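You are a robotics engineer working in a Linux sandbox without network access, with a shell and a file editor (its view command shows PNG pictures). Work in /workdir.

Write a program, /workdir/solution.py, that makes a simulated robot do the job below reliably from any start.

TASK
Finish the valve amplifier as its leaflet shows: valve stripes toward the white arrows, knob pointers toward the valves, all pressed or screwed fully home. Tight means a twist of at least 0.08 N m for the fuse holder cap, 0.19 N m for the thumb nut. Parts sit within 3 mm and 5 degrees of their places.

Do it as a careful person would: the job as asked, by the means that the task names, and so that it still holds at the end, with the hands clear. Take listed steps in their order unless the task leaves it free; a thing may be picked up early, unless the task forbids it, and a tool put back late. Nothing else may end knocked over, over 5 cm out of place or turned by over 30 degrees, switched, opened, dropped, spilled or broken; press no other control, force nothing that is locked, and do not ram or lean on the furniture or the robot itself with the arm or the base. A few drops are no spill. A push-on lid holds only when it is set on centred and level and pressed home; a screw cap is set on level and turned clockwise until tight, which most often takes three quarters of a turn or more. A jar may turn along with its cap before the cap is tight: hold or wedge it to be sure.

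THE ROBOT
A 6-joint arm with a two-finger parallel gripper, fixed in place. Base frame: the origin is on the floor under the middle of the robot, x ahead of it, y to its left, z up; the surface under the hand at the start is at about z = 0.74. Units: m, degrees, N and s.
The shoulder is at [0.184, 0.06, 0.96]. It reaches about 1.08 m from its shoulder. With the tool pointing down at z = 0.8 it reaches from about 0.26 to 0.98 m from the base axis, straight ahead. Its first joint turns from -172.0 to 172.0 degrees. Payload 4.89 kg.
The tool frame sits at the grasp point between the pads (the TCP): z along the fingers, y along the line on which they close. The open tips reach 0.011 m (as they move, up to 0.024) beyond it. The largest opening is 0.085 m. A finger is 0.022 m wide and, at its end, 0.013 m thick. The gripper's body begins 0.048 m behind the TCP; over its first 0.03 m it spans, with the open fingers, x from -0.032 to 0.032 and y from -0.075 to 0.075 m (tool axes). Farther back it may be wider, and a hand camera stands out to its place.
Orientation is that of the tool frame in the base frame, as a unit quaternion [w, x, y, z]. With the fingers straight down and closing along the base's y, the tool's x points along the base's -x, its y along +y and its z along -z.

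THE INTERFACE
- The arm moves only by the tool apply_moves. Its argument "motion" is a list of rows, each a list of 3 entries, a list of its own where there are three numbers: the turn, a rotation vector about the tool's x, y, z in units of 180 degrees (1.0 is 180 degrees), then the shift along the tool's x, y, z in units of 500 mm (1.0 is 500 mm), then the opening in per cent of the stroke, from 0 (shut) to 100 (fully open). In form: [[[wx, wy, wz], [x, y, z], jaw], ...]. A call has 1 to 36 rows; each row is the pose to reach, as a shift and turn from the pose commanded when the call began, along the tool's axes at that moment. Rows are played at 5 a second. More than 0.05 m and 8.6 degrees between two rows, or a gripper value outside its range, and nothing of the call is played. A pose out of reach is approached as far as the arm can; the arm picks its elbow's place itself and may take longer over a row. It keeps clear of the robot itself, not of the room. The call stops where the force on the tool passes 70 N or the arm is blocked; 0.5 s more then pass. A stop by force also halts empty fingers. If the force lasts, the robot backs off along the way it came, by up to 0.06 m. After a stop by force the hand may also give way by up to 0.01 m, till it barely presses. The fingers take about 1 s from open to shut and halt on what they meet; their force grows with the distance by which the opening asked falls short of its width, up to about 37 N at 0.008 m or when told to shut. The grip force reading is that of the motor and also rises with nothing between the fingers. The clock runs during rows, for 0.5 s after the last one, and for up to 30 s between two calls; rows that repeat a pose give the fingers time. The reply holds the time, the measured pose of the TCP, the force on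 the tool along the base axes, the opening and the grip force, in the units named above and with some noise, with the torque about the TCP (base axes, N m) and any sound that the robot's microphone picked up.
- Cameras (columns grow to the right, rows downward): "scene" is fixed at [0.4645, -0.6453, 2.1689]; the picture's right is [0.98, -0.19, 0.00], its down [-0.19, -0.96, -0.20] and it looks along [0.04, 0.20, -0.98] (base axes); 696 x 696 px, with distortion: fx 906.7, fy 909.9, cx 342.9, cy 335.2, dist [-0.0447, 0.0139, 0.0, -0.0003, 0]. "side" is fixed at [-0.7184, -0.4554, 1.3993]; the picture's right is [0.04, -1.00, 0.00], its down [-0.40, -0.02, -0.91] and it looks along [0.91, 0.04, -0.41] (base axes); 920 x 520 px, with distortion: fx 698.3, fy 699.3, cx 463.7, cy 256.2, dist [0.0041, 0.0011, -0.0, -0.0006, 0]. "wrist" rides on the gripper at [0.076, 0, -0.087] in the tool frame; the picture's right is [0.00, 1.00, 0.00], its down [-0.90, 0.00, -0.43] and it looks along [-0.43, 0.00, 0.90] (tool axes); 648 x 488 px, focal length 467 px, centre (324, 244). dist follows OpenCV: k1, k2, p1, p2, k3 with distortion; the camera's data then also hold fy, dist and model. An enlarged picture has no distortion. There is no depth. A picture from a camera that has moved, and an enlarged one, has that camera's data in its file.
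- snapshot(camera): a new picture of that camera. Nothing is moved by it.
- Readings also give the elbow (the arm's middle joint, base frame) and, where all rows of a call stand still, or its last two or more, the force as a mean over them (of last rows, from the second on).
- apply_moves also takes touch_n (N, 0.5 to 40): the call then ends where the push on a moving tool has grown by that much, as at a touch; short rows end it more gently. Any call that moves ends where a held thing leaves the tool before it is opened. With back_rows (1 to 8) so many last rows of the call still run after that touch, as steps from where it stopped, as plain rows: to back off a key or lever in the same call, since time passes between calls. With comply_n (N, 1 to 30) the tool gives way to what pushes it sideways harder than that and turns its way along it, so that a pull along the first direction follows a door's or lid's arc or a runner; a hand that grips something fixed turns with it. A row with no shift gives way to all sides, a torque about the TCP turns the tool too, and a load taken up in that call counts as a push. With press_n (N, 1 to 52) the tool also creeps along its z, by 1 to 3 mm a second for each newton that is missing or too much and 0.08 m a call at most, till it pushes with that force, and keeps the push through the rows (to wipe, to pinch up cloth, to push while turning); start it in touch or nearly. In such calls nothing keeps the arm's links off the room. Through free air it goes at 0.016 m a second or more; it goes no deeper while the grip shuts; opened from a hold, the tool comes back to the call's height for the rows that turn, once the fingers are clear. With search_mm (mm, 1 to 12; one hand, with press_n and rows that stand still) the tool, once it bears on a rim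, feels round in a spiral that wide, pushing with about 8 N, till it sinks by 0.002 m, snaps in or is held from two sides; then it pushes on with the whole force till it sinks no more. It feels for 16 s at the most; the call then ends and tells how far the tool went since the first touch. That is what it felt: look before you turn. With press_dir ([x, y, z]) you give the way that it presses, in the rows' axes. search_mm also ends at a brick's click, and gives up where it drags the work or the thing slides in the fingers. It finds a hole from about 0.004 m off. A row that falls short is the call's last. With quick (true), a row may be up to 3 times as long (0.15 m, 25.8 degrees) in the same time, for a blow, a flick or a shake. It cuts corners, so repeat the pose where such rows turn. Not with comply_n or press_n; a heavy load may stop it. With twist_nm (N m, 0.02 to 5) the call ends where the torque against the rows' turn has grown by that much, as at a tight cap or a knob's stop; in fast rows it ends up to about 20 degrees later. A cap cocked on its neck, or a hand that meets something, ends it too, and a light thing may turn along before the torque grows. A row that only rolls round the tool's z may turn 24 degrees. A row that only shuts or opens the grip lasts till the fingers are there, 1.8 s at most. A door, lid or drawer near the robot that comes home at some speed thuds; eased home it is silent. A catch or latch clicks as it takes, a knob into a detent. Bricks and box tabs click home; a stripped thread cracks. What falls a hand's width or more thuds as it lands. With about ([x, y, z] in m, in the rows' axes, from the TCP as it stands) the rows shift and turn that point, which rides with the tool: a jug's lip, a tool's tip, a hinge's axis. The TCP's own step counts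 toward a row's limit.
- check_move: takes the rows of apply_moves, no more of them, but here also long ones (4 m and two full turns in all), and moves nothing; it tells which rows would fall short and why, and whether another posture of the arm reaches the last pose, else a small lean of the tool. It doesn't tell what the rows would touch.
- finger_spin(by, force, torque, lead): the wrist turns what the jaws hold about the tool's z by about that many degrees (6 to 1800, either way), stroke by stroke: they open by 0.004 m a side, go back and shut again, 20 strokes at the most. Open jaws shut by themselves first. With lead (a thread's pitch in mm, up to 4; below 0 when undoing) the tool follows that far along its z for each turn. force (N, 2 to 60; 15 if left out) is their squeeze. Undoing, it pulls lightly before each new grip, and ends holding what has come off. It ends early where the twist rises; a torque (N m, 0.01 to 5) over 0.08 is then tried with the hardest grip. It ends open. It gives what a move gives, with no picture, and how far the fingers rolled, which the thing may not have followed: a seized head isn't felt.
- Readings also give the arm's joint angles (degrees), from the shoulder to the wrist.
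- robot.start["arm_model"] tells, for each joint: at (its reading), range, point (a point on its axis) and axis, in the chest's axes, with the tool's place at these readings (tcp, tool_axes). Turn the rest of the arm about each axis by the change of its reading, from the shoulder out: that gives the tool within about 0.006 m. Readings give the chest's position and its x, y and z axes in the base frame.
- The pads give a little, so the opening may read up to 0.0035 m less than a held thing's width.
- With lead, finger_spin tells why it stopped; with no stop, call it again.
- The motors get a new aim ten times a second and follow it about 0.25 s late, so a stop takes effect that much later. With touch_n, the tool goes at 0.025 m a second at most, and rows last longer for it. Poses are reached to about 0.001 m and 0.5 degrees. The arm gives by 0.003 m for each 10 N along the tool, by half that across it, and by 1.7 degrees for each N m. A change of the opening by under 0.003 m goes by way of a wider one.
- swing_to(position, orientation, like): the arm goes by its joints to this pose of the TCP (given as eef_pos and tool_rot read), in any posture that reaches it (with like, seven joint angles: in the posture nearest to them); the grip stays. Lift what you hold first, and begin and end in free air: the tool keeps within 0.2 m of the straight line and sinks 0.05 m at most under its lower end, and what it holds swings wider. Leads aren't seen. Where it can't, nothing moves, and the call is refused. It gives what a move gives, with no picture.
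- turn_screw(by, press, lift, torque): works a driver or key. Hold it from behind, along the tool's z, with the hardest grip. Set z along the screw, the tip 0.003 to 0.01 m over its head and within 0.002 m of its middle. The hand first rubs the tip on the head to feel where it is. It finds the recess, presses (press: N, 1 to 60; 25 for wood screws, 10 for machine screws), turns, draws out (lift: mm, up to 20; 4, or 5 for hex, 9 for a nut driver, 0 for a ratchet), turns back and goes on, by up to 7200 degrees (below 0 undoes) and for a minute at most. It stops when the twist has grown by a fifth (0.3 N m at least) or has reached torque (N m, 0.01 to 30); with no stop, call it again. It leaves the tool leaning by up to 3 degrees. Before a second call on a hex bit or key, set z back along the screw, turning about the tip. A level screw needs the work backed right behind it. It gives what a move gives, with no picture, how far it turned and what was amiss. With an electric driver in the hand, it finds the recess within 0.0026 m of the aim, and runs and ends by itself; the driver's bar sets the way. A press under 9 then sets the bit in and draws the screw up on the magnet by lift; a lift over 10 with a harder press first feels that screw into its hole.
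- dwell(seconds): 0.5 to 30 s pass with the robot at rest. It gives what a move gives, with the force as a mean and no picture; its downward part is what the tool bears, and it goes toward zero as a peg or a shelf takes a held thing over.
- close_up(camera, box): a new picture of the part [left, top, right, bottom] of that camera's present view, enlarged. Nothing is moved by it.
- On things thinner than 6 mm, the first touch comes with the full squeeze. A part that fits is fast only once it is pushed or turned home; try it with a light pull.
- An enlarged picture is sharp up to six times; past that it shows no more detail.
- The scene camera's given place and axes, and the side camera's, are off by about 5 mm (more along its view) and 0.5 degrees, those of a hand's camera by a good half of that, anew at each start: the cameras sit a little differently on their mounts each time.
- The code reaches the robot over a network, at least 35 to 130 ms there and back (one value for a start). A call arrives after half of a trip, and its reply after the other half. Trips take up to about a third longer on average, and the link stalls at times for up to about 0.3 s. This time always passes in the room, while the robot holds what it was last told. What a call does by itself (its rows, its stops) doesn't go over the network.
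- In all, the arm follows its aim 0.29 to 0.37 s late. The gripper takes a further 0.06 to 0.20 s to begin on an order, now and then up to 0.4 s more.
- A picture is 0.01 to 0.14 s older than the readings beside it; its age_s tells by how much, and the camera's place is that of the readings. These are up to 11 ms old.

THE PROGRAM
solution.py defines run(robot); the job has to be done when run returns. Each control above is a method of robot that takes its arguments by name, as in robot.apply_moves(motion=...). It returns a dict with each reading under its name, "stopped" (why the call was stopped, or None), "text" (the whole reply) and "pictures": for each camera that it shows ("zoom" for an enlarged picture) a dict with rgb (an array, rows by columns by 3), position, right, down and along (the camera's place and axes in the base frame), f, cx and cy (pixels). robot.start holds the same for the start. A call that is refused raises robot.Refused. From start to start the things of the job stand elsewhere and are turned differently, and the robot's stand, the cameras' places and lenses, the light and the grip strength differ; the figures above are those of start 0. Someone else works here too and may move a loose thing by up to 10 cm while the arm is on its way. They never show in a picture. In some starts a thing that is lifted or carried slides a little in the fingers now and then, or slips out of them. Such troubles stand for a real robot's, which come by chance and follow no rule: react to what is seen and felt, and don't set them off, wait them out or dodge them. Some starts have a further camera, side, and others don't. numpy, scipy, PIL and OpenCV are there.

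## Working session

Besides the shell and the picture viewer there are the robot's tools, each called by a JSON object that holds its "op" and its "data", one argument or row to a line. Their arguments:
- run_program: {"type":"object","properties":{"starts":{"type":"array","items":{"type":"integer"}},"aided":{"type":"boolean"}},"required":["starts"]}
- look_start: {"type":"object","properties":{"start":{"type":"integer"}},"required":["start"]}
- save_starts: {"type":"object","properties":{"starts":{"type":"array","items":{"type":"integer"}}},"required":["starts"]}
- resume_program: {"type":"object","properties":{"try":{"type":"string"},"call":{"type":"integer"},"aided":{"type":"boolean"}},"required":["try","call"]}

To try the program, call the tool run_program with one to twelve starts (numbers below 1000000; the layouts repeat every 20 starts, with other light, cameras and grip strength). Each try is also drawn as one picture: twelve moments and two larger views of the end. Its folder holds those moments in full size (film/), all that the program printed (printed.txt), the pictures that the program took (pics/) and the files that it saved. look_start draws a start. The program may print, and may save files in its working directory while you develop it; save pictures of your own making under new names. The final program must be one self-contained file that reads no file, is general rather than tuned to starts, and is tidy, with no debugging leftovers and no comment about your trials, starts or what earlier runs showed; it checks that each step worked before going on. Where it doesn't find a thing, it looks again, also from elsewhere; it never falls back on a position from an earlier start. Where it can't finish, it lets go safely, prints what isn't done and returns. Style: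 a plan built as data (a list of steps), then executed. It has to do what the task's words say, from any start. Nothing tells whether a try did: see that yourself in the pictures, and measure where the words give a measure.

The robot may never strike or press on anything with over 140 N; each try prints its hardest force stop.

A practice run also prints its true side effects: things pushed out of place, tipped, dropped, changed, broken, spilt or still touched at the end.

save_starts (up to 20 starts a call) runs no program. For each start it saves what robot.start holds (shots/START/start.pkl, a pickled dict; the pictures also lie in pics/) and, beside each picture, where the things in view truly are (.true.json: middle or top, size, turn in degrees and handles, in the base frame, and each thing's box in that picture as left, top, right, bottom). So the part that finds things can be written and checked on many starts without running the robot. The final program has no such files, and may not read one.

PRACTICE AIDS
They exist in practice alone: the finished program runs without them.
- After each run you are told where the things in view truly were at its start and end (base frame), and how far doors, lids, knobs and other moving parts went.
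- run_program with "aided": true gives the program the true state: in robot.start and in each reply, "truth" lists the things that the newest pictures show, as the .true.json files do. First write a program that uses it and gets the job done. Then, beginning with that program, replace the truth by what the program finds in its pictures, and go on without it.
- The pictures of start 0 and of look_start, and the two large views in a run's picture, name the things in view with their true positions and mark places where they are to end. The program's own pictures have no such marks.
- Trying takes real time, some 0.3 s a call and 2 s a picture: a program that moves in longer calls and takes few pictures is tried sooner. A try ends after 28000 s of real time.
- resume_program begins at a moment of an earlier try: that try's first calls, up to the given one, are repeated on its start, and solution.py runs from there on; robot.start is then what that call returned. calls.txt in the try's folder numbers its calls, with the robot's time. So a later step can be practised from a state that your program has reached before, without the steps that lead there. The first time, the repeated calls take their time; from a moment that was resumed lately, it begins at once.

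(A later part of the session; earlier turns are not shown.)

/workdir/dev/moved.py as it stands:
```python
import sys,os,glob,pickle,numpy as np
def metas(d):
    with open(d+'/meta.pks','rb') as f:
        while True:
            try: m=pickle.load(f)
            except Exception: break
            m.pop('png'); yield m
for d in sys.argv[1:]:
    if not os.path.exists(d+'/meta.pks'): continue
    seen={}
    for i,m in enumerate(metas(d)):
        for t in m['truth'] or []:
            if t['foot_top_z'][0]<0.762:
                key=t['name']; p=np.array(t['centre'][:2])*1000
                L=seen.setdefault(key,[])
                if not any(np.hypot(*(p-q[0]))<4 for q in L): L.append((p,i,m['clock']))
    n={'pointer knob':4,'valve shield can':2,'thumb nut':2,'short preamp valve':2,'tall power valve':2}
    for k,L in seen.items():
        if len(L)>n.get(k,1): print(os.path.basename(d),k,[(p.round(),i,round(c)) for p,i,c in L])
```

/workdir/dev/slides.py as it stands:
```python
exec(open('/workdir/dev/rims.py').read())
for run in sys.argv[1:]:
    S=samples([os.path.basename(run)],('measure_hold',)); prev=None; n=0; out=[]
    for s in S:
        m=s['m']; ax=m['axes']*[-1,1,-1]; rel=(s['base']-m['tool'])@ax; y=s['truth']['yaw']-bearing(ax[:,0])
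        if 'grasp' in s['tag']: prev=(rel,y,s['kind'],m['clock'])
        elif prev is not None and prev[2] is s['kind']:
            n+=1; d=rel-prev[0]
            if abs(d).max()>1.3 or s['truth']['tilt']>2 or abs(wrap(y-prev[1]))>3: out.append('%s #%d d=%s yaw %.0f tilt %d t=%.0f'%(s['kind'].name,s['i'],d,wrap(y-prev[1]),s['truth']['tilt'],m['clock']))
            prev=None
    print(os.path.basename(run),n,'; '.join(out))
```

{"op": "run_program", "data": {
  "starts": [48,49,50,53,56,58,40,43,45,47,51,52],
  "aided": true
}}

```text
start 48: the program ran to its end; ended at 1374 s after 701 calls; force stops 0; side effects: none; picture: runs/020_start48/film.png
truly, at the start (base frame, m): amplifier chassis middle [0.463, -0.331, 0.841], turned -141.0 degrees; fuse middle [0.618, -0.128, 0.76], turned -136.0 degrees; valve guard middle [0.767, -0.101, 0.747], turned -51.0 degrees; short preamp valve middle [0.654, -0.166, 0.785], turned -121.0 degrees; valve shield can middle [0.392, -0.643, 0.782], turned -127.0 degrees; short preamp valve middle [0.731, -0.247, 0.785], turned -156.0 degrees; valve shield can middle [0.333, -0.692, 0.782], turned -162.0 degrees; tall power valve middle [0.693, -0.207, 0.796], turned -161.0 degrees; tall power valve middle [0.808, -0.328, 0.796], turned -126.0 degrees; bulbous rectifier valve middle [0.77, -0.288, 0.802], turned -106.0 degrees; pointer knob middle [0.252, -0.465, 0.749], turned -107.0 degrees; pointer knob middle [0.202, -0.612, 0.749], turned -174.0 degrees; pointer knob middle [0.35, -0.59, 0.749], turned -125.0 degrees; pointer knob middle [0.175, -0.538, 0.749], turned -75.0 degrees; lamp jewel middle [0.299, -0.479, 0.75], turned -140.0 degrees; fuse holder cap middle [0.28, -0.666, 0.755],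 turned -115.0 degrees
truly, at the end (base frame, m): amplifier chassis middle [0.463, -0.331, 0.841], turned -141.0 degrees; valve guard middle [0.46, -0.327, 0.922], turned -140.0 degrees; short preamp valve middle [0.541, -0.261, 0.842], turned -142.0 degrees; valve shield can middle [0.541, -0.261, 0.844], turned -2.0 degrees; short preamp valve middle [0.5, -0.294, 0.842], turned -140.0 degrees; valve shield can middle [0.5, -0.294, 0.844], turned 143.0 degrees; tall power valve middle [0.46, -0.327, 0.853], turned -141.0 degrees; tall power valve middle [0.42, -0.36, 0.853], turned -141.0 degrees; bulbous rectifier valve middle [0.38, -0.393, 0.859], turned -143.0 degrees; pointer knob middle [0.404, -0.299, 0.815], turned -141.0 degrees; pointer knob middle [0.484, -0.234, 0.815], turned -141.0 degrees; pointer knob middle [0.444, -0.266, 0.815], turned -141.0 degrees; pointer knob middle [0.525, -0.201, 0.815], turned -141.0 degrees; lamp jewel middle [0.361, -0.335, 0.812], turned 155.0 degrees; fuse holder cap middle [0.32, -0.368, 0.827], turned 115.0 degrees; thumb nut middle [0.344, -0.422, 0.937], turned -63.0 degrees
The amplifier is finished.

start 49: the program ran to its end; ended at 1475 s after 712 calls; force stops 0; side effects: none; picture: runs/020_start49/film.png
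truly, at the start (base frame, m): amplifier chassis middle [0.483, -0.394, 0.841], turned -134.0 degrees; fuse middle [0.54, -0.119, 0.76], turned -130.0 degrees; valve guard middle [0.839, -0.219, 0.747], turned -56.0 degrees; short preamp valve middle [0.58, -0.153, 0.785], turned -115.0 degrees; valve shield can middle [0.396, -0.644, 0.782], turned -130.0 degrees; short preamp valve middle [0.666, -0.224, 0.785], turned -150.0 degrees; valve shield can middle [0.369, -0.756, 0.782], turned -148.0 degrees; tall power valve middle [0.623, -0.189, 0.796], turned -155.0 degrees; tall power valve middle [0.752, -0.296, 0.796], turned -120.0 degrees; bulbous rectifier valve middle [0.709, -0.26, 0.802], turned -100.0 degrees; pointer knob middle [0.225, -0.489, 0.749], turned -114.0 degrees; pointer knob middle [0.247, -0.439, 0.749], turned 167.0 degrees; pointer knob middle [0.285, -0.407, 0.749], turned -105.0 degrees; pointer knob middle [0.264, -0.635, 0.749], turned -86.0 degrees; lamp jewel middle [0.317, -0.525, 0.75], turned -129.0 degrees; fuse holder cap middle [0.31, -0.608, 0.755], turned -108.0 degrees
truly, at the end (base frame, m): amplifier chassis middle [0.483, -0.394, 0.841], turned -134.0 degrees; fuse middle [0.345, -0.449, 0.821], turned -100.0 degrees; valve guard middle [0.479, -0.392, 0.922], turned -133.0 degrees; short preamp valve middle [0.551, -0.316, 0.842], turned -135.0 degrees; valve shield can middle [0.515, -0.353, 0.844], turned 163.0 degrees; short preamp valve middle [0.515, -0.353, 0.842], turned -134.0 degrees; valve shield can middle [0.551, -0.316, 0.844], turned -61.0 degrees; tall power valve middle [0.48, -0.391, 0.853], turned -134.0 degrees; tall power valve middle [0.444, -0.429, 0.853], turned -134.0 degrees; bulbous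 rectifier valve middle [0.408, -0.466, 0.859], turned -135.0 degrees; pointer knob middle [0.42, -0.37, 0.815], turned -134.0 degrees; pointer knob middle [0.492, -0.295, 0.815], turned -134.0 degrees; pointer knob middle [0.456, -0.333, 0.815], turned -134.0 degrees; pointer knob middle [0.528, -0.258, 0.815], turned -134.0 degrees; lamp jewel middle [0.382, -0.411, 0.812], turned -179.0 degrees; fuse holder cap middle [0.345, -0.449, 0.827], turned 124.0 degrees
valve guard: the part slipped out of the fingers
The amplifier is finished.

start 50: the program ran to its end; ended at 1470 s after 701 calls; force stops 0; side effects: none; picture: runs/020_start50/film.png
truly, at the start (base frame, m): amplifier chassis middle [0.476, -0.328, 0.841], turned -138.0 degrees; fuse middle [0.569, -0.076, 0.76], turned -134.0 degrees; valve guard middle [0.762, -0.097, 0.747], turned -40.0 degrees; short preamp valve middle [0.606, -0.113, 0.785], turned -119.0 degrees; valve shield can middle [0.415, -0.631, 0.782], turned -151.0 degrees; short preamp valve middle [0.687, -0.191, 0.785], turned -154.0 degrees; valve shield can middle [0.281, -0.694, 0.782], turned -157.0 degrees; tall power valve middle [0.646, -0.152, 0.796], turned -159.0 degrees; tall power valve middle [0.767, -0.269, 0.796], turned -124.0 degrees; bulbous rectifier valve middle [0.727, -0.23, 0.802], turned -104.0 degrees; pointer knob middle [0.282, -0.443, 0.749], turned -133.0 degrees; pointer knob middle [0.217, -0.492, 0.749], turned 164.0 degrees; pointer knob middle [0.399, -0.554, 0.749], turned -140.0 degrees; pointer knob middle [0.302, -0.503, 0.749], turned -73.0 degrees; lamp jewel middle [0.465, -0.562, 0.75], turned -134.0 degrees; fuse holder cap middle [0.367, -0.602, 0.755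], turned -169.0 degrees
truly, at the end (base frame, m): amplifier chassis middle [0.476, -0.327, 0.841], turned -138.0 degrees; fuse middle [0.335, -0.372, 0.821], turned -99.0 degrees; valve guard middle [0.473, -0.324, 0.922], turned -138.0 degrees; short preamp valve middle [0.55, -0.254, 0.842], turned -138.0 degrees; valve shield can middle [0.511, -0.288, 0.844], turned 154.0 degrees; short preamp valve middle [0.511, -0.288, 0.842], turned -138.0 degrees; valve shield can middle [0.55, -0.254, 0.844], turned -67.0 degrees; tall power valve middle [0.473, -0.323, 0.853], turned -138.0 degrees; tall power valve middle [0.434, -0.358, 0.853], turned -137.0 degrees; bulbous rectifier valve middle [0.396, -0.393, 0.859], turned -138.0 degrees; pointer knob middle [0.531, -0.194, 0.815], turned -137.0 degrees; pointer knob middle [0.492, -0.229, 0.815], turned -137.0 degrees; pointer knob middle [0.454, -0.264, 0.815], turned -138.0 degrees; pointer knob middle [0.415, -0.299, 0.815], turned -138.0 degrees; lamp jewel middle [0.374, -0.336, 0.812], turned -125.0 degrees; fuse holder cap middle [0.335, -0.372, 0.827], turned 62.0 degrees
black knob: the black knob is not where it was seen
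The amplifier is finished.

start 53: the program ran to its end; ended at 1391 s after 680 calls; force stops 0; side effects: none; picture: runs/020_start53/film.png
truly, at the start (base frame, m): amplifier chassis middle [0.483, -0.37, 0.841], turned -158.0 degrees; fuse middle [0.577, -0.102, 0.76], turned -135.0 degrees; valve guard middle [0.767, -0.145, 0.747], turned -47.0 degrees; short preamp valve middle [0.614, -0.139, 0.785], turned -120.0 degrees; valve shield can middle [0.447, -0.696, 0.782], turned -141.0 degrees; short preamp valve middle [0.694, -0.217, 0.785], turned -155.0 degrees; valve shield can middle [0.405, -0.656, 0.782], turned -132.0 degrees; tall power valve middle [0.654, -0.178, 0.796], turned -160.0 degrees; tall power valve middle [0.774, -0.296, 0.796], turned -125.0 degrees; bulbous rectifier valve middle [0.734, -0.257, 0.802], turned -105.0 degrees; pointer knob middle [0.209, -0.464, 0.749], turned -133.0 degrees; pointer knob middle [0.141, -0.537, 0.749], turned -140.0 degrees; pointer knob middle [0.285, -0.518, 0.749], turned -119.0 degrees; pointer knob middle [0.201, -0.557, 0.749], turned -75.0 degrees; lamp jewel middle [0.329, -0.575, 0.75], turned -164.0 degrees; fuse holder cap middle [0.297, -0.687, 0.755], turned -135.0 degrees
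truly, at the end (base frame, m): amplifier chassis middle [0.483, -0.37, 0.841], turned -158.0 degrees; fuse middle [0.334, -0.362, 0.821], turned -101.0 degrees; valve guard middle [0.48, -0.365, 0.922], turned 22.0 degrees; short preamp valve middle [0.578, -0.327, 0.842], turned -157.0 degrees; valve shield can middle [0.529, -0.346, 0.844], turned 165.0 degrees; short preamp valve middle [0.529, -0.346, 0.842], turned -159.0 degrees; valve shield can middle [0.578, -0.327, 0.844], turned -43.0 degrees; tall power valve middle [0.481, -0.365, 0.853], turned -159.0 degrees; tall power valve middle [0.433, -0.385, 0.853], turned -158.0 degrees; bulbous rectifier valve middle [0.384, -0.404, 0.859], turned -158.0 degrees; pointer knob middle [0.581, -0.264, 0.815], turned -159.0 degrees; pointer knob middle [0.532, -0.283, 0.815], turned -158.0 degrees; pointer knob middle [0.484, -0.303, 0.815], turned -159.0 degrees; pointer knob middle [0.436, -0.322, 0.815], turned -158.0 degrees; lamp jewel middle [0.384, -0.343, 0.812], turned -139.0 degrees; fuse holder cap middle [0.334, -0.362, 0.827], turned -83.0 degrees
The amplifier is finished.

start 56: the program ran to its end; ended at 1394 s after 668 calls; force stops 0; side effects: none; picture: runs/020_start56/film.png
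truly, at the start (base frame, m): amplifier chassis middle [0.491, -0.382, 0.841], turned -133.0 degrees; fuse middle [0.59, -0.123, 0.76], turned -132.0 degrees; valve guard middle [0.821, -0.184, 0.747], turned -52.0 degrees; short preamp valve middle [0.629, -0.158, 0.785], turned -117.0 degrees; valve shield can middle [0.351, -0.604, 0.782], turned -143.0 degrees; short preamp valve middle [0.712, -0.233, 0.785], turned -152.0 degrees; valve shield can middle [0.447, -0.74, 0.782], turned -150.0 degrees; tall power valve middle [0.67, -0.195, 0.796], turned -157.0 degrees; tall power valve middle [0.795, -0.308, 0.796], turned -122.0 degrees; bulbous rectifier valve middle [0.753, -0.27, 0.802], turned -102.0 degrees; pointer knob middle [0.265, -0.402, 0.749], turned -90.0 degrees; pointer knob middle [0.152, -0.557, 0.749], turned 178.0 degrees; pointer knob middle [0.243, -0.469, 0.749], turned -108.0 degrees; pointer knob middle [0.263, -0.549, 0.749], turned -134.0 degrees; lamp jewel middle [0.348, -0.539, 0.75], turned -129.0 degrees; fuse holder cap middle [0.259, -0.614, 0.755], turned -143.0 degrees
truly, at the end (base frame, m): amplifier chassis middle [0.491, -0.382, 0.841], turned -133.0 degrees; fuse middle [0.354, -0.439, 0.821], turned -97.0 degrees; valve guard middle [0.488, -0.378, 0.922], turned -133.0 degrees; short preamp valve middle [0.558, -0.302, 0.841], turned -132.0 degrees; valve shield can middle [0.523, -0.34, 0.844], turned 162.0 degrees; short preamp valve middle [0.523, -0.34, 0.841], turned -132.0 degrees; valve shield can middle [0.558, -0.302, 0.844], turned -60.0 degrees; tall power valve middle [0.488, -0.378, 0.853], turned -133.0 degrees; tall power valve middle [0.452, -0.417, 0.853], turned -132.0 degrees; bulbous rectifier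 valve middle [0.417, -0.455, 0.859], turned -133.0 degrees; pointer knob middle [0.534, -0.244, 0.815], turned -133.0 degrees; pointer knob middle [0.499, -0.282, 0.815], turned -133.0 degrees; pointer knob middle [0.464, -0.321, 0.815], turned -133.0 degrees; pointer knob middle [0.428, -0.359, 0.815], turned -133.0 degrees; lamp jewel middle [0.39, -0.4, 0.812], turned 161.0 degrees; fuse holder cap middle [0.354, -0.439, 0.827], turned 92.0 degrees
The amplifier is finished.

start 58: the program ran to its end; ended at 1398 s after 665 calls; force stops 0; side effects: none; picture: runs/020_start58/film.png
truly, at the start (base frame, m): amplifier chassis middle [0.5, -0.369, 0.841], turned -125.0 degrees; valve guard middle [0.788, -0.114, 0.747], turned -42.0 degrees; short preamp valve middle [0.681, -0.183, 0.785], turned -119.0 degrees; valve shield can middle [0.308, -0.646, 0.782], turned -132.0 degrees; short preamp valve middle [0.761, -0.261, 0.785], turned -154.0 degrees; valve shield can middle [0.338, -0.717, 0.782], turned -99.0 degrees; tall power valve middle [0.721, -0.222, 0.796], turned -159.0 degrees; tall power valve middle [0.841, -0.34, 0.796], turned -124.0 degrees; bulbous rectifier valve middle [0.801, -0.301, 0.802], turned -104.0 degrees; pointer knob middle [0.261, -0.466, 0.749], turned -131.0 degrees; pointer knob middle [0.189, -0.474, 0.749], turned -159.0 degrees; pointer knob middle [0.303, -0.492, 0.749], turned -109.0 degrees; pointer knob middle [0.261, -0.604, 0.749], turned -72.0 degrees; lamp jewel middle [0.298, -0.555, 0.75], turned -148.0 degrees; fuse holder cap middle [0.43, -0.628, 0.755], turned -170.0 degrees; thumb nut middle [0.343, -0.604, 0.747], turned -164.0 degrees
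truly, at the end (base frame, m): amplifier chassis middle [0.5, -0.369, 0.841], turned -125.0 degrees; valve guard middle [0.496, -0.366, 0.922], turned -125.0 degrees; short preamp valve middle [0.555, -0.281, 0.841], turned -125.0 degrees; valve shield can middle [0.555, -0.281, 0.844], turned -42.0 degrees; short preamp valve middle [0.525, -0.324, 0.841], turned -125.0 degrees; valve shield can middle [0.525, -0.324, 0.844], turned -154.0 degrees; tall power valve middle [0.495, -0.366, 0.853], turned -125.0 degrees; tall power valve middle [0.466, -0.409, 0.853], turned -125.0 degrees; bulbous rectifier valve middle [0.436, -0.452, 0.859], turned -125.0 degrees; pointer knob middle [0.523, -0.227, 0.815], turned -125.0 degrees; pointer knob middle [0.493, -0.27, 0.815], turned -125.0 degrees; pointer knob middle [0.463, -0.313, 0.815], turned -125.0 degrees; pointer knob middle [0.434, -0.355, 0.815], turned -125.0 degrees; lamp jewel middle [0.402, -0.401, 0.812], turned -123.0 degrees; fuse holder cap middle [0.372, -0.445, 0.827], turned 93.0 degrees; thumb nut middle [0.41, -0.49, 0.937], turned -54.0 degrees
The amplifier is finished.

start 40: the program ran to its end; ended at 1422 s after 690 calls; force stops 0; side effects: none; picture: runs/020_start40/film.png
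truly, at the start (base frame, m): amplifier chassis middle [0.527, -0.407, 0.841], turned -147.0 degrees; fuse middle [0.571, -0.081, 0.76], turned -133.0 degrees; valve guard middle [0.802, -0.134, 0.747], turned -41.0 degrees; short preamp valve middle [0.608, -0.117, 0.785], turned -118.0 degrees; valve shield can middle [0.42, -0.634, 0.782], turned -123.0 degrees; short preamp valve middle [0.69, -0.194, 0.785], turned -153.0 degrees; valve shield can middle [0.386, -0.705, 0.782], turned -139.0 degrees; tall power valve middle [0.649, -0.155, 0.796], turned -158.0 degrees; tall power valve middle [0.771, -0.271, 0.796], turned -123.0 degrees; bulbous rectifier valve middle [0.73, -0.232, 0.802], turned -103.0 degrees; pointer knob middle [0.305, -0.351, 0.749], turned -106.0 degrees; pointer knob middle [0.233, -0.644, 0.749], turned -138.0 degrees; pointer knob middle [0.232, -0.424, 0.749], turned -108.0 degrees; pointer knob middle [0.201, -0.57, 0.749], turned -71.0 degrees; lamp jewel middle [0.288, -0.406, 0.75], turned -127.0 degrees; fuse holder cap middle [0.292, -0.609, 0.755], turned -100.0 degrees
truly, at the end (base frame, m): amplifier chassis middle [0.527, -0.407, 0.841], turned -147.0 degrees; fuse middle [0.38, -0.43, 0.821], turned -98.0 degrees; valve guard middle [0.524, -0.404, 0.922], turned 33.0 degrees; short preamp valve middle [0.611, -0.346, 0.842], turned -146.0 degrees; valve shield can middle [0.568, -0.375, 0.844], turned -179.0 degrees; short preamp valve middle [0.568, -0.375, 0.841], turned -147.0 degrees; valve shield can middle [0.611, -0.346, 0.844], turned -48.0 degrees; tall power valve middle [0.524, -0.403, 0.853], turned -147.0 degrees; tall power valve middle [0.481, -0.432, 0.853], turned -146.0 degrees; bulbous rectifier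 valve middle [0.437, -0.46, 0.859], turned -146.0 degrees; pointer knob middle [0.471, -0.37, 0.815], turned -146.0 degrees; pointer knob middle [0.558, -0.313, 0.815], turned -146.0 degrees; pointer knob middle [0.515, -0.341, 0.815], turned -147.0 degrees; pointer knob middle [0.602, -0.284, 0.815], turned -147.0 degrees; lamp jewel middle [0.424, -0.401, 0.812], turned -112.0 degrees; fuse holder cap middle [0.38, -0.43, 0.827], turned 134.0 degrees
The amplifier is finished.

start 43: the program ran to its end; ended at 1416 s after 716 calls; force stops 0; side effects: none; picture: runs/020_start43/film.png
truly, at the start (base frame, m): amplifier chassis middle [0.539, -0.305, 0.841], turned -97.0 degrees; fuse middle [0.48, -0.045, 0.76], turned -93.0 degrees; valve guard middle [0.549, 0.069, 0.747], turned -4.0 degrees; short preamp valve middle [0.532, -0.048, 0.785], turned -78.0 degrees; valve shield can middle [0.58, -0.644, 0.782], turned -94.0 degrees; short preamp valve middle [0.644, -0.054, 0.785], turned -113.0 degrees; valve shield can middle [0.694, -0.551, 0.782], turned -117.0 degrees; tall power valve middle [0.588, -0.051, 0.796], turned -118.0 degrees; tall power valve middle [0.756, -0.059, 0.796], turned -83.0 degrees; bulbous rectifier valve middle [0.7, -0.056, 0.802], turned -63.0 degrees; pointer knob middle [0.521, -0.631, 0.749], turned -57.0 degrees; pointer knob middle [0.394, -0.524, 0.749], turned -93.0 degrees; pointer knob middle [0.44, -0.591, 0.749], turned -103.0 degrees; pointer knob middle [0.414, -0.659, 0.749], turned -52.0 degrees; lamp jewel middle [0.507, -0.566, 0.75], turned -63.0 degrees; fuse holder cap middle [0.521, -0.688, 0.755], turned -109.0 degrees
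truly, at the end (base frame, m): amplifier chassis middle [0.539, -0.305, 0.841], turned -97.0 degrees; fuse middle [0.461, -0.431, 0.821], turned -57.0 degrees; valve guard middle [0.535, -0.305, 0.922], turned -97.0 degrees; short preamp valve middle [0.547, -0.201, 0.842], turned -98.0 degrees; valve shield can middle [0.541, -0.253, 0.844], turned -148.0 degrees; short preamp valve middle [0.541, -0.253, 0.841], turned -97.0 degrees; valve shield can middle [0.547, -0.201, 0.844], turned -26.0 degrees; tall power valve middle [0.534, -0.304, 0.853], turned -97.0 degrees; tall power valve middle [0.528, -0.356, 0.853], turned -97.0 degrees; bulbous rectifier valve middle [0.521, -0.407, 0.858], turned -96.0 degrees; pointer knob middle [0.475, -0.323, 0.815], turned -98.0 degrees; pointer knob middle [0.481, -0.271, 0.815], turned -97.0 degrees; pointer knob middle [0.488, -0.22, 0.815], turned -96.0 degrees; pointer knob middle [0.494, -0.168, 0.815], turned -95.0 degrees; lamp jewel middle [0.468, -0.378, 0.812], turned -8.0 degrees; fuse holder cap middle [0.461, -0.431, 0.827], turned 125.0 degrees
The amplifier is finished.

start 45: the program ran to its end; ended at 1424 s after 685 calls; force stops 0; side effects: none; picture: runs/020_start45/film.png
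truly, at the start (base frame, m): amplifier chassis middle [0.487, -0.402, 0.841], turned -127.0 degrees; fuse middle [0.59, -0.12, 0.76], turned -132.0 degrees; valve guard middle [0.792, -0.144, 0.747], turned -49.0 degrees; short preamp valve middle [0.628, -0.154, 0.785], turned -117.0 degrees; valve shield can middle [0.505, -0.616, 0.782], turned -122.0 degrees; short preamp valve middle [0.712, -0.229, 0.785], turned -152.0 degrees; valve shield can middle [0.403, -0.738, 0.782], turned -143.0 degrees; tall power valve middle [0.67, -0.191, 0.796], turned -157.0 degrees; tall power valve middle [0.796, -0.303, 0.796], turned -122.0 degrees; bulbous rectifier valve middle [0.754, -0.266, 0.802], turned -102.0 degrees; pointer knob middle [0.211, -0.471, 0.749], turned -100.0 degrees; pointer knob middle [0.151, -0.526, 0.749], turned -177.0 degrees; pointer knob middle [0.266, -0.498, 0.749], turned -127.0 degrees; pointer knob middle [0.181, -0.58, 0.749], turned -89.0 degrees; lamp jewel middle [0.394, -0.625, 0.75], turned -144.0 degrees; fuse holder cap middle [0.265, -0.602, 0.755], turned -146.0 degrees
truly, at the end (base frame, m): amplifier chassis middle [0.487, -0.402, 0.841], turned -127.0 degrees; fuse middle [0.356, -0.472, 0.821], turned -98.0 degrees; valve guard middle [0.483, -0.399, 0.922], turned -127.0 degrees; short preamp valve middle [0.545, -0.316, 0.841], turned -127.0 degrees; valve shield can middle [0.514, -0.357, 0.844], turned -177.0 degrees; short preamp valve middle [0.514, -0.357, 0.842], turned -126.0 degrees; valve shield can middle [0.545, -0.316, 0.844], turned -55.0 degrees; tall power valve middle [0.483, -0.399, 0.852], turned -127.0 degrees; tall power valve middle [0.451, -0.44, 0.853], turned -127.0 degrees; bulbous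 rectifier valve middle [0.42, -0.482, 0.859], turned -127.0 degrees; pointer knob middle [0.421, -0.386, 0.815], turned -127.0 degrees; pointer knob middle [0.484, -0.302, 0.815], turned -127.0 degrees; pointer knob middle [0.453, -0.344, 0.815], turned -127.0 degrees; pointer knob middle [0.515, -0.261, 0.815], turned -127.0 degrees; lamp jewel middle [0.388, -0.43, 0.812], turned 176.0 degrees; fuse holder cap middle [0.356, -0.473, 0.827], turned 84.0 degrees
The amplifier is finished.

start 47: the program ran to its end; ended at 1445 s after 669 calls; force stops 0; side effects: none; picture: runs/020_start47/film.png
truly, at the start (base frame, m): amplifier chassis middle [0.5, -0.395, 0.841], turned -147.0 degrees; fuse middle [0.582, -0.114, 0.76], turned -137.0 degrees; valve guard middle [0.798, -0.153, 0.747], turned -53.0 degrees; short preamp valve middle [0.618, -0.152, 0.785], turned -122.0 degrees; valve shield can middle [0.312, -0.645, 0.782], turned -138.0 degrees; short preamp valve middle [0.695, -0.233, 0.785], turned -157.0 degrees; valve shield can middle [0.378, -0.68, 0.782], turned -128.0 degrees; tall power valve middle [0.657, -0.193, 0.796], turned -162.0 degrees; tall power valve middle [0.772, -0.315, 0.796], turned -127.0 degrees; bulbous rectifier valve middle [0.734, -0.274, 0.802], turned -107.0 degrees; pointer knob middle [0.22, -0.462, 0.749], turned -93.0 degrees; pointer knob middle [0.179, -0.54, 0.749], turned -161.0 degrees; pointer knob middle [0.282, -0.523, 0.749], turned -147.0 degrees; pointer knob middle [0.245, -0.579, 0.749], turned -106.0 degrees; lamp jewel middle [0.335, -0.564, 0.75], turned -140.0 degrees; fuse holder cap middle [0.271, -0.616, 0.755], turned -140.0 degrees
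truly, at the end (base frame, m): amplifier chassis middle [0.5, -0.395, 0.841], turned -147.0 degrees; fuse middle [0.353, -0.417, 0.821], turned -101.0 degrees; valve guard middle [0.497, -0.39, 0.922], turned 33.0 degrees; short preamp valve middle [0.584, -0.334, 0.842], turned -146.0 degrees; valve shield can middle [0.541, -0.362, 0.844], turned 168.0 degrees; short preamp valve middle [0.541, -0.362, 0.842], turned -147.0 degrees; valve shield can middle [0.584, -0.334, 0.844], turned -38.0 degrees; tall power valve middle [0.497, -0.391, 0.853], turned -146.0 degrees; tall power valve middle [0.454, -0.419, 0.853], turned -146.0 degrees; bulbous rectifier valve middle [0.41, -0.448, 0.859], turned -147.0 degrees; pointer knob middle [0.575, -0.272, 0.815], turned -146.0 degrees; pointer knob middle [0.531, -0.3, 0.815], turned -145.0 degrees; pointer knob middle [0.488, -0.329, 0.815], turned -147.0 degrees; pointer knob middle [0.444, -0.357, 0.815], turned -146.0 degrees; lamp jewel middle [0.397, -0.388, 0.812], turned 169.0 degrees; fuse holder cap middle [0.353, -0.417, 0.827], turned 99.0 degrees
fuse holder cap: the fuse holder cap is not where it was seen
The amplifier is finished.

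start 51: the program ran to its end; ended at 1586 s after 805 calls; force stops 0; side effects: none; picture: runs/020_start51/film.png
truly, at the start (base frame, m): amplifier chassis middle [0.513, -0.4, 0.841], turned -140.0 degrees; fuse middle [0.619, -0.133, 0.76], turned -135.0 degrees; valve guard middle [0.814, -0.169, 0.747], turned -45.0 degrees; short preamp valve middle [0.656, -0.17, 0.785], turned -120.0 degrees; valve shield can middle [0.413, -0.637, 0.782], turned -149.0 degrees; short preamp valve middle [0.735, -0.249, 0.785], turned -155.0 degrees; valve shield can middle [0.294, -0.712, 0.782], turned -146.0 degrees; tall power valve middle [0.695, -0.209, 0.796], turned -160.0 degrees; tall power valve middle [0.813, -0.329, 0.796], turned -125.0 degrees; bulbous rectifier valve middle [0.774, -0.289, 0.802], turned -105.0 degrees; pointer knob middle [0.234, -0.475, 0.749], turned -151.0 degrees; pointer knob middle [0.173, -0.598, 0.749], turned -146.0 degrees; pointer knob middle [0.294, -0.383, 0.749], turned -96.0 degrees; pointer knob middle [0.164, -0.495, 0.749], turned -116.0 degrees; lamp jewel middle [0.324, -0.558, 0.75], turned -130.0 degrees; fuse holder cap middle [0.309, -0.642, 0.755], turned -116.0 degrees
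truly, at the end (base frame, m): amplifier chassis middle [0.513, -0.4, 0.841], turned -140.0 degrees; fuse middle [0.37, -0.439, 0.821], turned -100.0 degrees; valve guard middle [0.51, -0.395, 0.922], turned -140.0 degrees; short preamp valve middle [0.589, -0.329, 0.842], turned -137.0 degrees; valve shield can middle [0.549, -0.362, 0.844], turned 166.0 degrees; short preamp valve middle [0.549, -0.362, 0.841], turned -140.0 degrees; valve shield can middle [0.589, -0.329, 0.844], turned -64.0 degrees; tall power valve middle [0.51, -0.396, 0.852], turned -140.0 degrees; tall power valve middle [0.47, -0.429, 0.853], turned -140.0 degrees; bulbous rectifier valve middle [0.43, -0.463, 0.859], turned -140.0 degrees; pointer knob middle [0.453, -0.369, 0.815], turned -140.0 degrees; pointer knob middle [0.533, -0.302, 0.815], turned -139.0 degrees; pointer knob middle [0.493, -0.335, 0.815], turned -140.0 degrees; pointer knob middle [0.572, -0.268, 0.815], turned -140.0 degrees; fuse holder cap middle [0.37, -0.439, 0.827], turned 111.0 degrees; thumb nut middle [0.395, -0.492, 0.937], turned -100.0 degrees
tall valve: no tall valve was found
tall valve: no tall valve was found
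tall valve: no tall valve was found
tall valve: no tall valve was found
tall valve: no tall valve was found
The amplifier is finished.

start 52: the program ran to its end; ended at 1444 s after 702 calls; force stops 0; side effects: none; picture: runs/020_start52/film.png
truly, at the start (base frame, m): amplifier chassis middle [0.522, -0.406, 0.841], turned -150.0 degrees; fuse middle [0.567, -0.101, 0.76], turned -129.0 degrees; valve guard middle [0.83, -0.18, 0.747], turned -42.0 degrees; short preamp valve middle [0.608, -0.134, 0.785], turned -114.0 degrees; valve shield can middle [0.411, -0.662, 0.782], turned -127.0 degrees; short preamp valve middle [0.694, -0.205, 0.785], turned -149.0 degrees; valve shield can middle [0.218, -0.661, 0.782], turned -128.0 degrees; tall power valve middle [0.651, -0.17, 0.796], turned -154.0 degrees; tall power valve middle [0.781, -0.276, 0.796], turned -119.0 degrees; bulbous rectifier valve middle [0.738, -0.24, 0.802], turned -99.0 degrees; pointer knob middle [0.194, -0.463, 0.749], turned -134.0 degrees; pointer knob middle [0.174, -0.52, 0.749], turned -146.0 degrees; pointer knob middle [0.276, -0.384, 0.749], turned -130.0 degrees; pointer knob middle [0.262, -0.509, 0.749], turned -85.0 degrees; lamp jewel middle [0.288, -0.587, 0.75], turned -109.0 degrees; fuse holder cap middle [0.2, -0.604, 0.755], turned -121.0 degrees
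truly, at the end (base frame, m): amplifier chassis middle [0.522, -0.406, 0.841], turned -150.0 degrees; fuse middle [0.373, -0.419, 0.821], turned -96.0 degrees; valve guard middle [0.52, -0.402, 0.922], turned 30.0 degrees; short preamp valve middle [0.609, -0.35, 0.842], turned -151.0 degrees; valve shield can middle [0.609, -0.35, 0.844], turned -38.0 degrees; short preamp valve middle [0.564, -0.375, 0.842], turned -150.0 degrees; valve shield can middle [0.564, -0.375, 0.844], turned 176.0 degrees; tall power valve middle [0.519, -0.401, 0.853], turned -151.0 degrees; tall power valve middle [0.474, -0.427, 0.853], turned -150.0 degrees; bulbous rectifier valve middle [0.429, -0.453, 0.859], turned -150.0 degrees; pointer knob middle [0.468, -0.365, 0.815], turned -150.0 degrees; pointer knob middle [0.558, -0.313, 0.815], turned -150.0 degrees; pointer knob middle [0.513, -0.339, 0.815], turned -150.0 degrees; pointer knob middle [0.604, -0.287, 0.815], turned -151.0 degrees; lamp jewel middle [0.42, -0.392, 0.812], turned -84.0 degrees; fuse holder cap middle [0.374, -0.419, 0.827], turned 106.0 degrees
The amplifier is finished.
```

```bash
cd /workdir && grep -n "^  \*\|picture" runs/020_start51/log.txt | sed -n 1,140p | cut -c1-200
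```

```text
3:  # picture 0 see<find_chassis<survey
5:  # picture 1 see<calibrate<find_chassis<survey
7:  # picture 2 see<calibrate<find_chassis<survey
9:  # picture 3 see<calibrate<find_chassis<survey
11:  # picture 4 see<calibrate<find_chassis<survey
13:  # picture 5 see<calibrate<find_chassis<survey
15:  # picture 6 see<calibrate<find_chassis<survey
17:  # picture 7 see<calibrate<find_chassis<survey
19:  # picture 8 see<calibrate<find_chassis<survey
21:  # picture 9 see<see_from<survey
23:  # picture 10 see<see_from<survey
25:  # picture 11 see<see_from<survey
27:  # picture 12 see<see_from<survey
29:  # picture 13 see<see_from<survey
30:  * leaflet 2.43 [ 11.6 180.8   0. ] 0.00
31:  * rack 0.80
33:  # picture 14 see<find_rack<survey
35:  # picture 15 see<find_rack<survey
36:  * short valve [5.9 6.4] [-111.7    0.1   20. ] 0.56 16.35
37:  * rectifier valve [5.8 6.1] [-55.5  -0.1  20. ] 1.01 -26.17
38:  * short valve [6.1 6.2] [ 0.2  0.1 20. ] 0.97 -20.73
40:  # picture 16 see<see_from<find_rack<survey
41:  * rack 0.72
43:  # picture 17 see<find_rack<survey
45:  # picture 18 see<find_rack<survey
46:  * short valve [5.8 6.2] [-110.1   -0.6   20. ] 0.58 15.68
47:  * rectifier valve [5.8 6. ] [-53.9  -0.6  20. ] 1.03 -25.87
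48:  * short valve [6.1 6.2] [ 1.6 -0.6 20. ] 0.89 -20.74
50:  # picture 19 see<see_from<find_rack<survey
51:  * rack 0.73
53:  # picture 20 see<find_rack<survey
55:  # picture 21 see<find_rack<survey
56:  * short valve [5.9 6.1] [-112.3   -0.7   20. ] 0.48 16.29
57:  * rectifier valve [5.6 6.1] [-56.   -0.8  20. ] 1.00 -25.86
58:  * short valve [6.1 6.2] [-0.6 -0.6 20. ] 0.97 -20.97
59:  * guard 0.81
60:  * red knob [(0.85, array([ 262., -118.])), (0.82, array([ 328., -148.]))]
61:  * black knob [(0.76, array([385., -62.])), (0.76, array([ 156., -148.]))]
62:  * lamp jewel [(0.92, array([246.,   4.]))]
63:  * fuse holder cap [(0.84, array([312.,  60.]))]
64:  * thumb nut [(0.93, array([362.,  34.])), (0.92, array([250.,  70.]))]
65:  * shield can [(1.05, array([369., 102.])), (0.95, array([229., 122.]))]
66:  * == short valve 0
68:  # picture 22 look_at<inspect<take<push_on
69:  * inspect short valve 0.59 [0.2 0.1 0. ] | truth [ 0.2 -0.5] top 0.1 yaw -120.0 tilt 0
70:  * mark 0.85 149.91 151.01
71:  * way 3.42 -40.23
73:  # picture 23 look_at<inspect<grasp<take
74:  * inspect short valve 0.62 [0.  0.1 0. ] | truth [ 0.2 -0.6] top 0.1 yaw -120.0 tilt 0
75:  * mark 0.49 149.50 149.91
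79:  # picture 24 look_at<measure_hold<grasp<take
80:  * hold short valve 0.60 [  0.   -0.  -52.1] [ 0.1  0.1 -0. ] | truth [-0.2  0.4] top 0.1 yaw -120.0 tilt 0
81:  * mark 0.50 -119.74 -120.34
84:  # picture 25 check_chassis<set_on<push_on<carry_out
85:  * panel 0.72 [-0.1  0.1  0. ]
87:  # picture 26 look_at<measure_hold<follow_slide<set_on
88:  * hold short valve 0.66 [  0.1   0.1 -52.1] [0.1 0.  0.1] | truth [-0.1  0.3] top -0.2 yaw -140.0 tilt 0
89:  * mark 0.43 -120.30 -119.74
90:  * room [3.4] -59.70
96:  * lowered short valve 8.22 
98:  * pushed short valve [-0.1  0.2  0.3] heard: snap 
103:  # picture 27 look_at<examine<push_on<carry_out
104:  * gap short valve 0.57 [-1.  -0.8  1.1] 1.01 0.72 | truth [ 0.7 -1.3] top 0.4 yaw -137.0 tilt 3
105:  * == short valve 0
107:  # picture 28 look_at<inspect<take<push_on
108:  * inspect short valve 0.58 [ 0.3 -0.2  0. ] | truth [0.4 0.1] top 0.1 yaw -155.0 tilt 0
109:  * mark 0.62 114.47 113.75
110:  * way 5.42 24.33
112:  # picture 29 look_at<inspect<grasp<take
113:  * inspect short valve 0.60 [-0.2  0.   0. ] | truth [0.6 0. ] top 0.1 yaw -155.0 tilt 0
114:  * mark 0.71 114.95 114.47
121:  # picture 30 look_at<measure_hold<grasp<take
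122:  * hold short valve 0.55 [  0.   -0.  -52.9] [0.  0.2 0. ] | truth [ 0.2 -0.7] top 0.0 yaw -155.0 tilt 0
123:  * mark 0.11 146.68 140.49
126:  # picture 31 check_chassis<set_on<push_on<carry_out
127:  * panel 0.73 [0.3 0.2 0. ]
129:  # picture 32 look_at<measure_hold<follow_slide<set_on
130:  * hold short valve 0.65 [  0.1   0.2 -52.9] [-0.  -0.3 -0.1] | truth [-0.   0.3] top 0.2 yaw -140.0 tilt 0
131:  * mark 0.66 140.83 140.49
132:  * room [4.8] 39.17
139:  * lowered short valve 5.95 
141:  * pushed short valve [-0.2  0.  -0.5] heard: snap 
146:  # picture 33 look_at<examine<push_on<carry_out
147:  * gap short valve 0.66 [-0.  -0.  -0.7] 1.03 -0.20 | truth [-0.5  0.4] top 0.3 yaw -140.0 tilt 0
148:  * == tall valve 0
149:  * !! no tall valve was found
150:  * == tall valve 1
154:  # picture 34 see<see_from<follow_chassis<find_again
155:  * panel 0.71 [-0.  0.  0.]
157:  # picture 35 see<see_from<find_rack<find_again
158:  * rack 0.77
160:  # picture 36 see<find_rack<find_again<recover
162:  # picture 37 see<find_rack<find_again<recover
163:  * tall valve [1.5 1.4] [-105.2   -1.7   20. ] 0.01 -27.72
164:  * rectifier valve [5.7 6. ] [-55.2   0.2  20. ] 1.11 -25.57
165:  * tall valve [1.8 1.7] [-7.7  3.1 20. ] 0.12 -20.48
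167:  # picture 38 see<see_from<find_rack<find_again
168:  * rack 0.72
170:  # picture 39 see<find_rack<find_again<recover
172:  # picture 40 see<find_rack<find_again<recover
173:  * tall valve [1.5 1.4] [-103.9   -2.5   20. ] 0.01 -57.07
174:  * tall valve [6.2 6.4] [-54.   -0.5  20. ] 1.08 -25.99
175:  * tall valve [1.9 1.8] [-7.5  2.9 20. ] 0.14 -10.55
176:  * rectifier valve [5.2 5.4] [57.7  0.  20. ] 0.37 29.79
178:  # picture 41 see<see_from<find_rack<find_again
179:  * rack 0.74
181:  # picture 42 see<find_rack<find_again<recover
183:  # picture 43 see<find_rack<find_again<recover
184:  * tall valve [1.5 1.4] [-106.    -2.5   20. ] 0.01 32.80
185:  * tall valve [6.4 6.5] [-55.9  -0.7  20. ] 1.09 -25.63
186:  * tall valve [1.9 1.5] [-8.4  2.5 20. ] 0.09 -21.46
187:  * rectifier valve [5.2 5.3] [55.7 -0.3 20. ] 0.36 31.10
189:  # picture 44 look_at<inspect<take<push_on
190:  * inspect tall valve 0.62 [0.2 0.5 0. ] | truth [-0.2  0.3] top 0.1 yaw -160.0 tilt 0
191:  * mark 0.73 109.62 109.12
192:  * way 5.30 -55.52
194:  # picture 45 look_at<inspect<grasp<take
195:  * inspect tall valve 0.64 [-0.1 -0.1  0. ] | truth [-0.1  0.4] top 0.1 yaw -160.0 tilt 0
196:  * mark 0.77 109.71 109.62
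201:  # picture 46 look_at<measure_hold<grasp<take
202:  * hold tall valve 0.63 [  0.1  -0.  -69.4] [-0.1 -0.1 -0. ] | truth [-0.5  0.4] top 0.0 yaw -160.0 tilt 0
203:  * mark 0.83 -144.99 -144.70
206:  # picture 47 check_chassis<set_on<push_on<carry_out
207:  * panel 0.72 [0.1 0.1 0. ]
209:  # picture 48 look_at<measure_hold<follow_slide<set_on
210:  * hold tall valve 0.65 [  0.   -0.1 -69.4] [-0.1 -0.1 -0.2] | truth [ 0.4 -0.4] top 0.6 yaw -140.0 tilt 0
211:  * mark 0.73 -144.80 -144.99
212:  * room [5.4] -35.20
216:  * lowered tall valve 8.06 
218:  * pushed tall valve [-0.2 -0.3 -0.3] heard: snap 
223:  # picture 49 look_at<examine<push_on<carry_out
224:  * gap tall valve 0.70 [-0.  -0.  -0.7] 1.03 -0.03 | truth [ 0.2 -0. ] top 0.2 yaw -140.0 tilt 0
225:  * == tall valve 0
226:  * !! no tall valve was found
227:  * == tall valve 1
231:  # picture 50 see<see_from<follow_chassis<find_again
232:  * panel 0.71 [-0. -0.  0.]
234:  # picture 51 see<see_from<find_rack<find_again
235:  * rack 0.79
237:  # picture 52 see<find_rack<find_again<recover
```

```bash
cd /workdir && grep -n -B12 -A32 "left the tool" runs/020_start49/log.txt | cut -c1-220; python3 dev/moved.py runs/020_*; python3 dev/slides.py runs/020_*
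```

```text
720-  # picture 100 see<take_guard<lay_on<carry_out
721-travel<go<take_guard t 977.9 [-373.7  136.9   62.8] h -11.8 F [-0.5  0.5 -0.8] Tz -0.01 w 66.0 0.1 
722-  # picture 101 take_guard<lay_on<carry_out
723-  * guard 0.69
724-settle<close_on<take_guard t 979.3 [-373.6  139.    62. ] h -11.8 F [ 0.5  0.  -0.3] Tz 0.02 w 66.0 0.1 
725-settle<close_on<take_guard t 980.2 [-373.3  140.    62.4] h -12.2 F [ 0.3  0.1 -0.1] Tz 0.01 w 66.0 0.2 
726-settle<close_on<take_guard t 981.2 [-372.2  140.8   62.8] h -12.2 F [ 0.6 -0.6 -1.2] Tz -0.01 w 66.0 0.1 
727-settle<close_on<take_guard t 982.1 [-373.5  139.7   62.7] h -12.2 F [0.  0.7 0.7] Tz -0.02 w 66.0 0.1 
728-settle<close_on<take_guard t 983.1 [-372.6  140.5   62.5] h -12.2 F [0.3 0.5 0.2] Tz 0.03 w 66.0 0.1 
729-feel<close_on<take_guard t 986.0 [-372.5  140.6   22.4] h -12.2 F [ 0.7 -0.1  1.1] Tz 0.01 w 66.0 0.1 
730-set_jaw<close_on<take_guard t 988.2 [-372.5  140.6   22.6] h -12.2 F [ 0.5 -0.4  0.3] Tz -0.02 w 53.7 30.9 
731-move<take_guard<lay_on t 990.1 [-372.7  140.6   53.2] h -12.2 F [ 0.1  0.1 -0.6] Tz 0.02 w 53.7 30.6 
732:travel<go<set_on t 992.2 [-351.   132.7  242. ] h -16.5 F [-0.2  1.1 -2.9] Tz 0.01 w 0.1 24.8 ['stopped in row 8: the held thing left the tool; the commanded pose is now the measured one']
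733-  * !! the part slipped out of the fingers
734-  * == valve guard 1
735-set_jaw<clear_hand<recover t 993.4 [-351.7  133.4  244.8] h -16.4 F [ 0.2 -0.2  0. ] Tz -0.01 w 8.2 0.0 
736-move<clear_hand<recover t 996.3 [-352.4  133.6  274.5] h -16.4 F [-0.1 -0.7 -0.1] Tz -0.01 w 8.2 0.0 
737-travel<go<face t 1000.0 [ -1.7  -7.4 363.8] h 0.0 F [-0.2  1.3 -0.5] Tz 0.01 w 8.2 0.0 
738-  # picture 102 see<see_from<follow_chassis<find_again
739-  * panel 0.69 [ 0.2 -0.   0. ]
740-travel<go<face t 1003.8 [-236.1   39.3  356.7] h 79.9 F [ 0.5  0.3 -0.6] Tz 0.0 w 8.2 0.2 
741-  # picture 103 see<see_from<find_guard<find_again
742-  * guard 0.48
743-  # picture 104 check_chassis<lay_on<carry_out
744-  * panel 0.00 [0. 0. 0.]
745-travel<go<face t 1009.0 [  0.2  -9.4 366.2] h 0.3 F [-0.2  0.3 -0.4] Tz -0.01 w 8.2 0.0 
746-  # picture 105 see<see_from<check_chassis<lay_on
747-  * panel 0.69 [ 0.1 -0.2  0. ]
748-travel<go<face t 1012.6 [-303.6  124.4  298.7] h 78.3 F [-0.2  0.2  0.3] Tz -0.02 w 8.2 0.1 
749-  # picture 106 see<take_guard<lay_on<carry_out
750-travel<go<take_guard t 1019.3 [-374.   142.6   65.9] h -12.1 F [ 0.5 -0.2 -0.4] Tz -0.02 w 65.4 0.1 
751-  # picture 107 take_guard<lay_on<carry_out
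752-  * guard 0.69
753-settle<close_on<take_guard t 1020.7 [-373.   139.8   64.4] h -12.1 F [-0.1 -0.8 -0.3] Tz 0.02 w 65.4 0.1 
754-settle<close_on<take_guard t 1021.7 [-372.7  139.8   63.2] h -12.1 F [-0.2  0.4  1.3] Tz 0.0 w 65.4 0.0 
755-feel<close_on<take_guard t 1024.6 [-372.   140.5   22.8] h -12.1 F [0.1 0.4 1.2] Tz -0.01 w 65.4 0.0 
756-settle<close_on<take_guard t 1025.6 [-373.1  139.5   23.1] h -12.1 F [-0.3  0.9  0.4] Tz 0.04 w 65.4 0.1 
757-settle<close_on<take_guard t 1026.5 [-373.   139.5   23.1] h -12.1 F [-0.1  0.3  0.9] Tz -0.01 w 65.4 0.0 
758-set_jaw<close_on<take_guard t 1028.3 [-372.9  140.    23.1] h -12.1 F [ 0.4 -0.2  0.4] Tz 0.01 w 54.0 30.0 
759-move<take_guard<lay_on t 1030.2 [-372.1  139.4   52.6] h -12.1 F [ 0.8  0.7 -1.4] Tz 0.01 w 54.0 30.7 
760-travel<go<set_on t 1035.2 [  0.9   0.3 237.5] h -89.6 F [-0.2 -0.6 -1.7] Tz 0.0 w 54.0 30.5 
761-  # picture 108 measure_guard<follow_slide<set_on<lay_on
762-  * hold guard 0.58 [ -0.9   0.8 -23.1] -0.04
763-  * room [25.] -89.96
764-move<set_on<lay_on t 1039.0 [  1.2  -0.3 218. ] h -89.6 F [ 0.  -0.9 -1.5] Tz 0.0 w 54.0 29.9 
020_start47 fuse holder cap [(array([ 271., -616.]), 0, 11), (array([ 242., -660.]), 77, 565)]
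020_start50 pointer knob [(array([ 282., -443.]), 0, 11), (array([ 217., -492.]), 0, 11), (array([ 399., -554.]), 0, 11), (array([ 302., -503.]), 0, 11), (array([ 279., -695.]), 61, 451), (array([ 258., -464.]), 68, 498)]
020_start58 pointer knob [(array([ 261., -466.]), 0, 12), (array([ 189., -474.]), 0, 12), (array([ 303., -492.]), 0, 12), (array([ 261., -604.]), 0, 12), (array([ 338., -718.]), 73, 536)]
020_start40 14 
020_start43 14 
020_start45 14 
020_start47 14 
020_start48 14 
020_start49 14 shield can #56 d=[ 0.2 -0.6  0.1] yaw -6 tilt 0 t=410; fuse #91 d=[-0.4  0.1 -0.3] yaw -6 tilt 0 t=659
020_start50 13 tall valve #32 d=[-0.5  0.9 -3.1] yaw -2 tilt 1 t=201
020_start51 14 shield can #100 d=[-1.   0.3  0.5] yaw -8 tilt 1 t=552
020_start52 14 
020_start53 13 red knob #74 d=[-1.4  0.  -0.2] yaw -1 tilt 0 t=516
020_start56 14 
020_start58 15 
```

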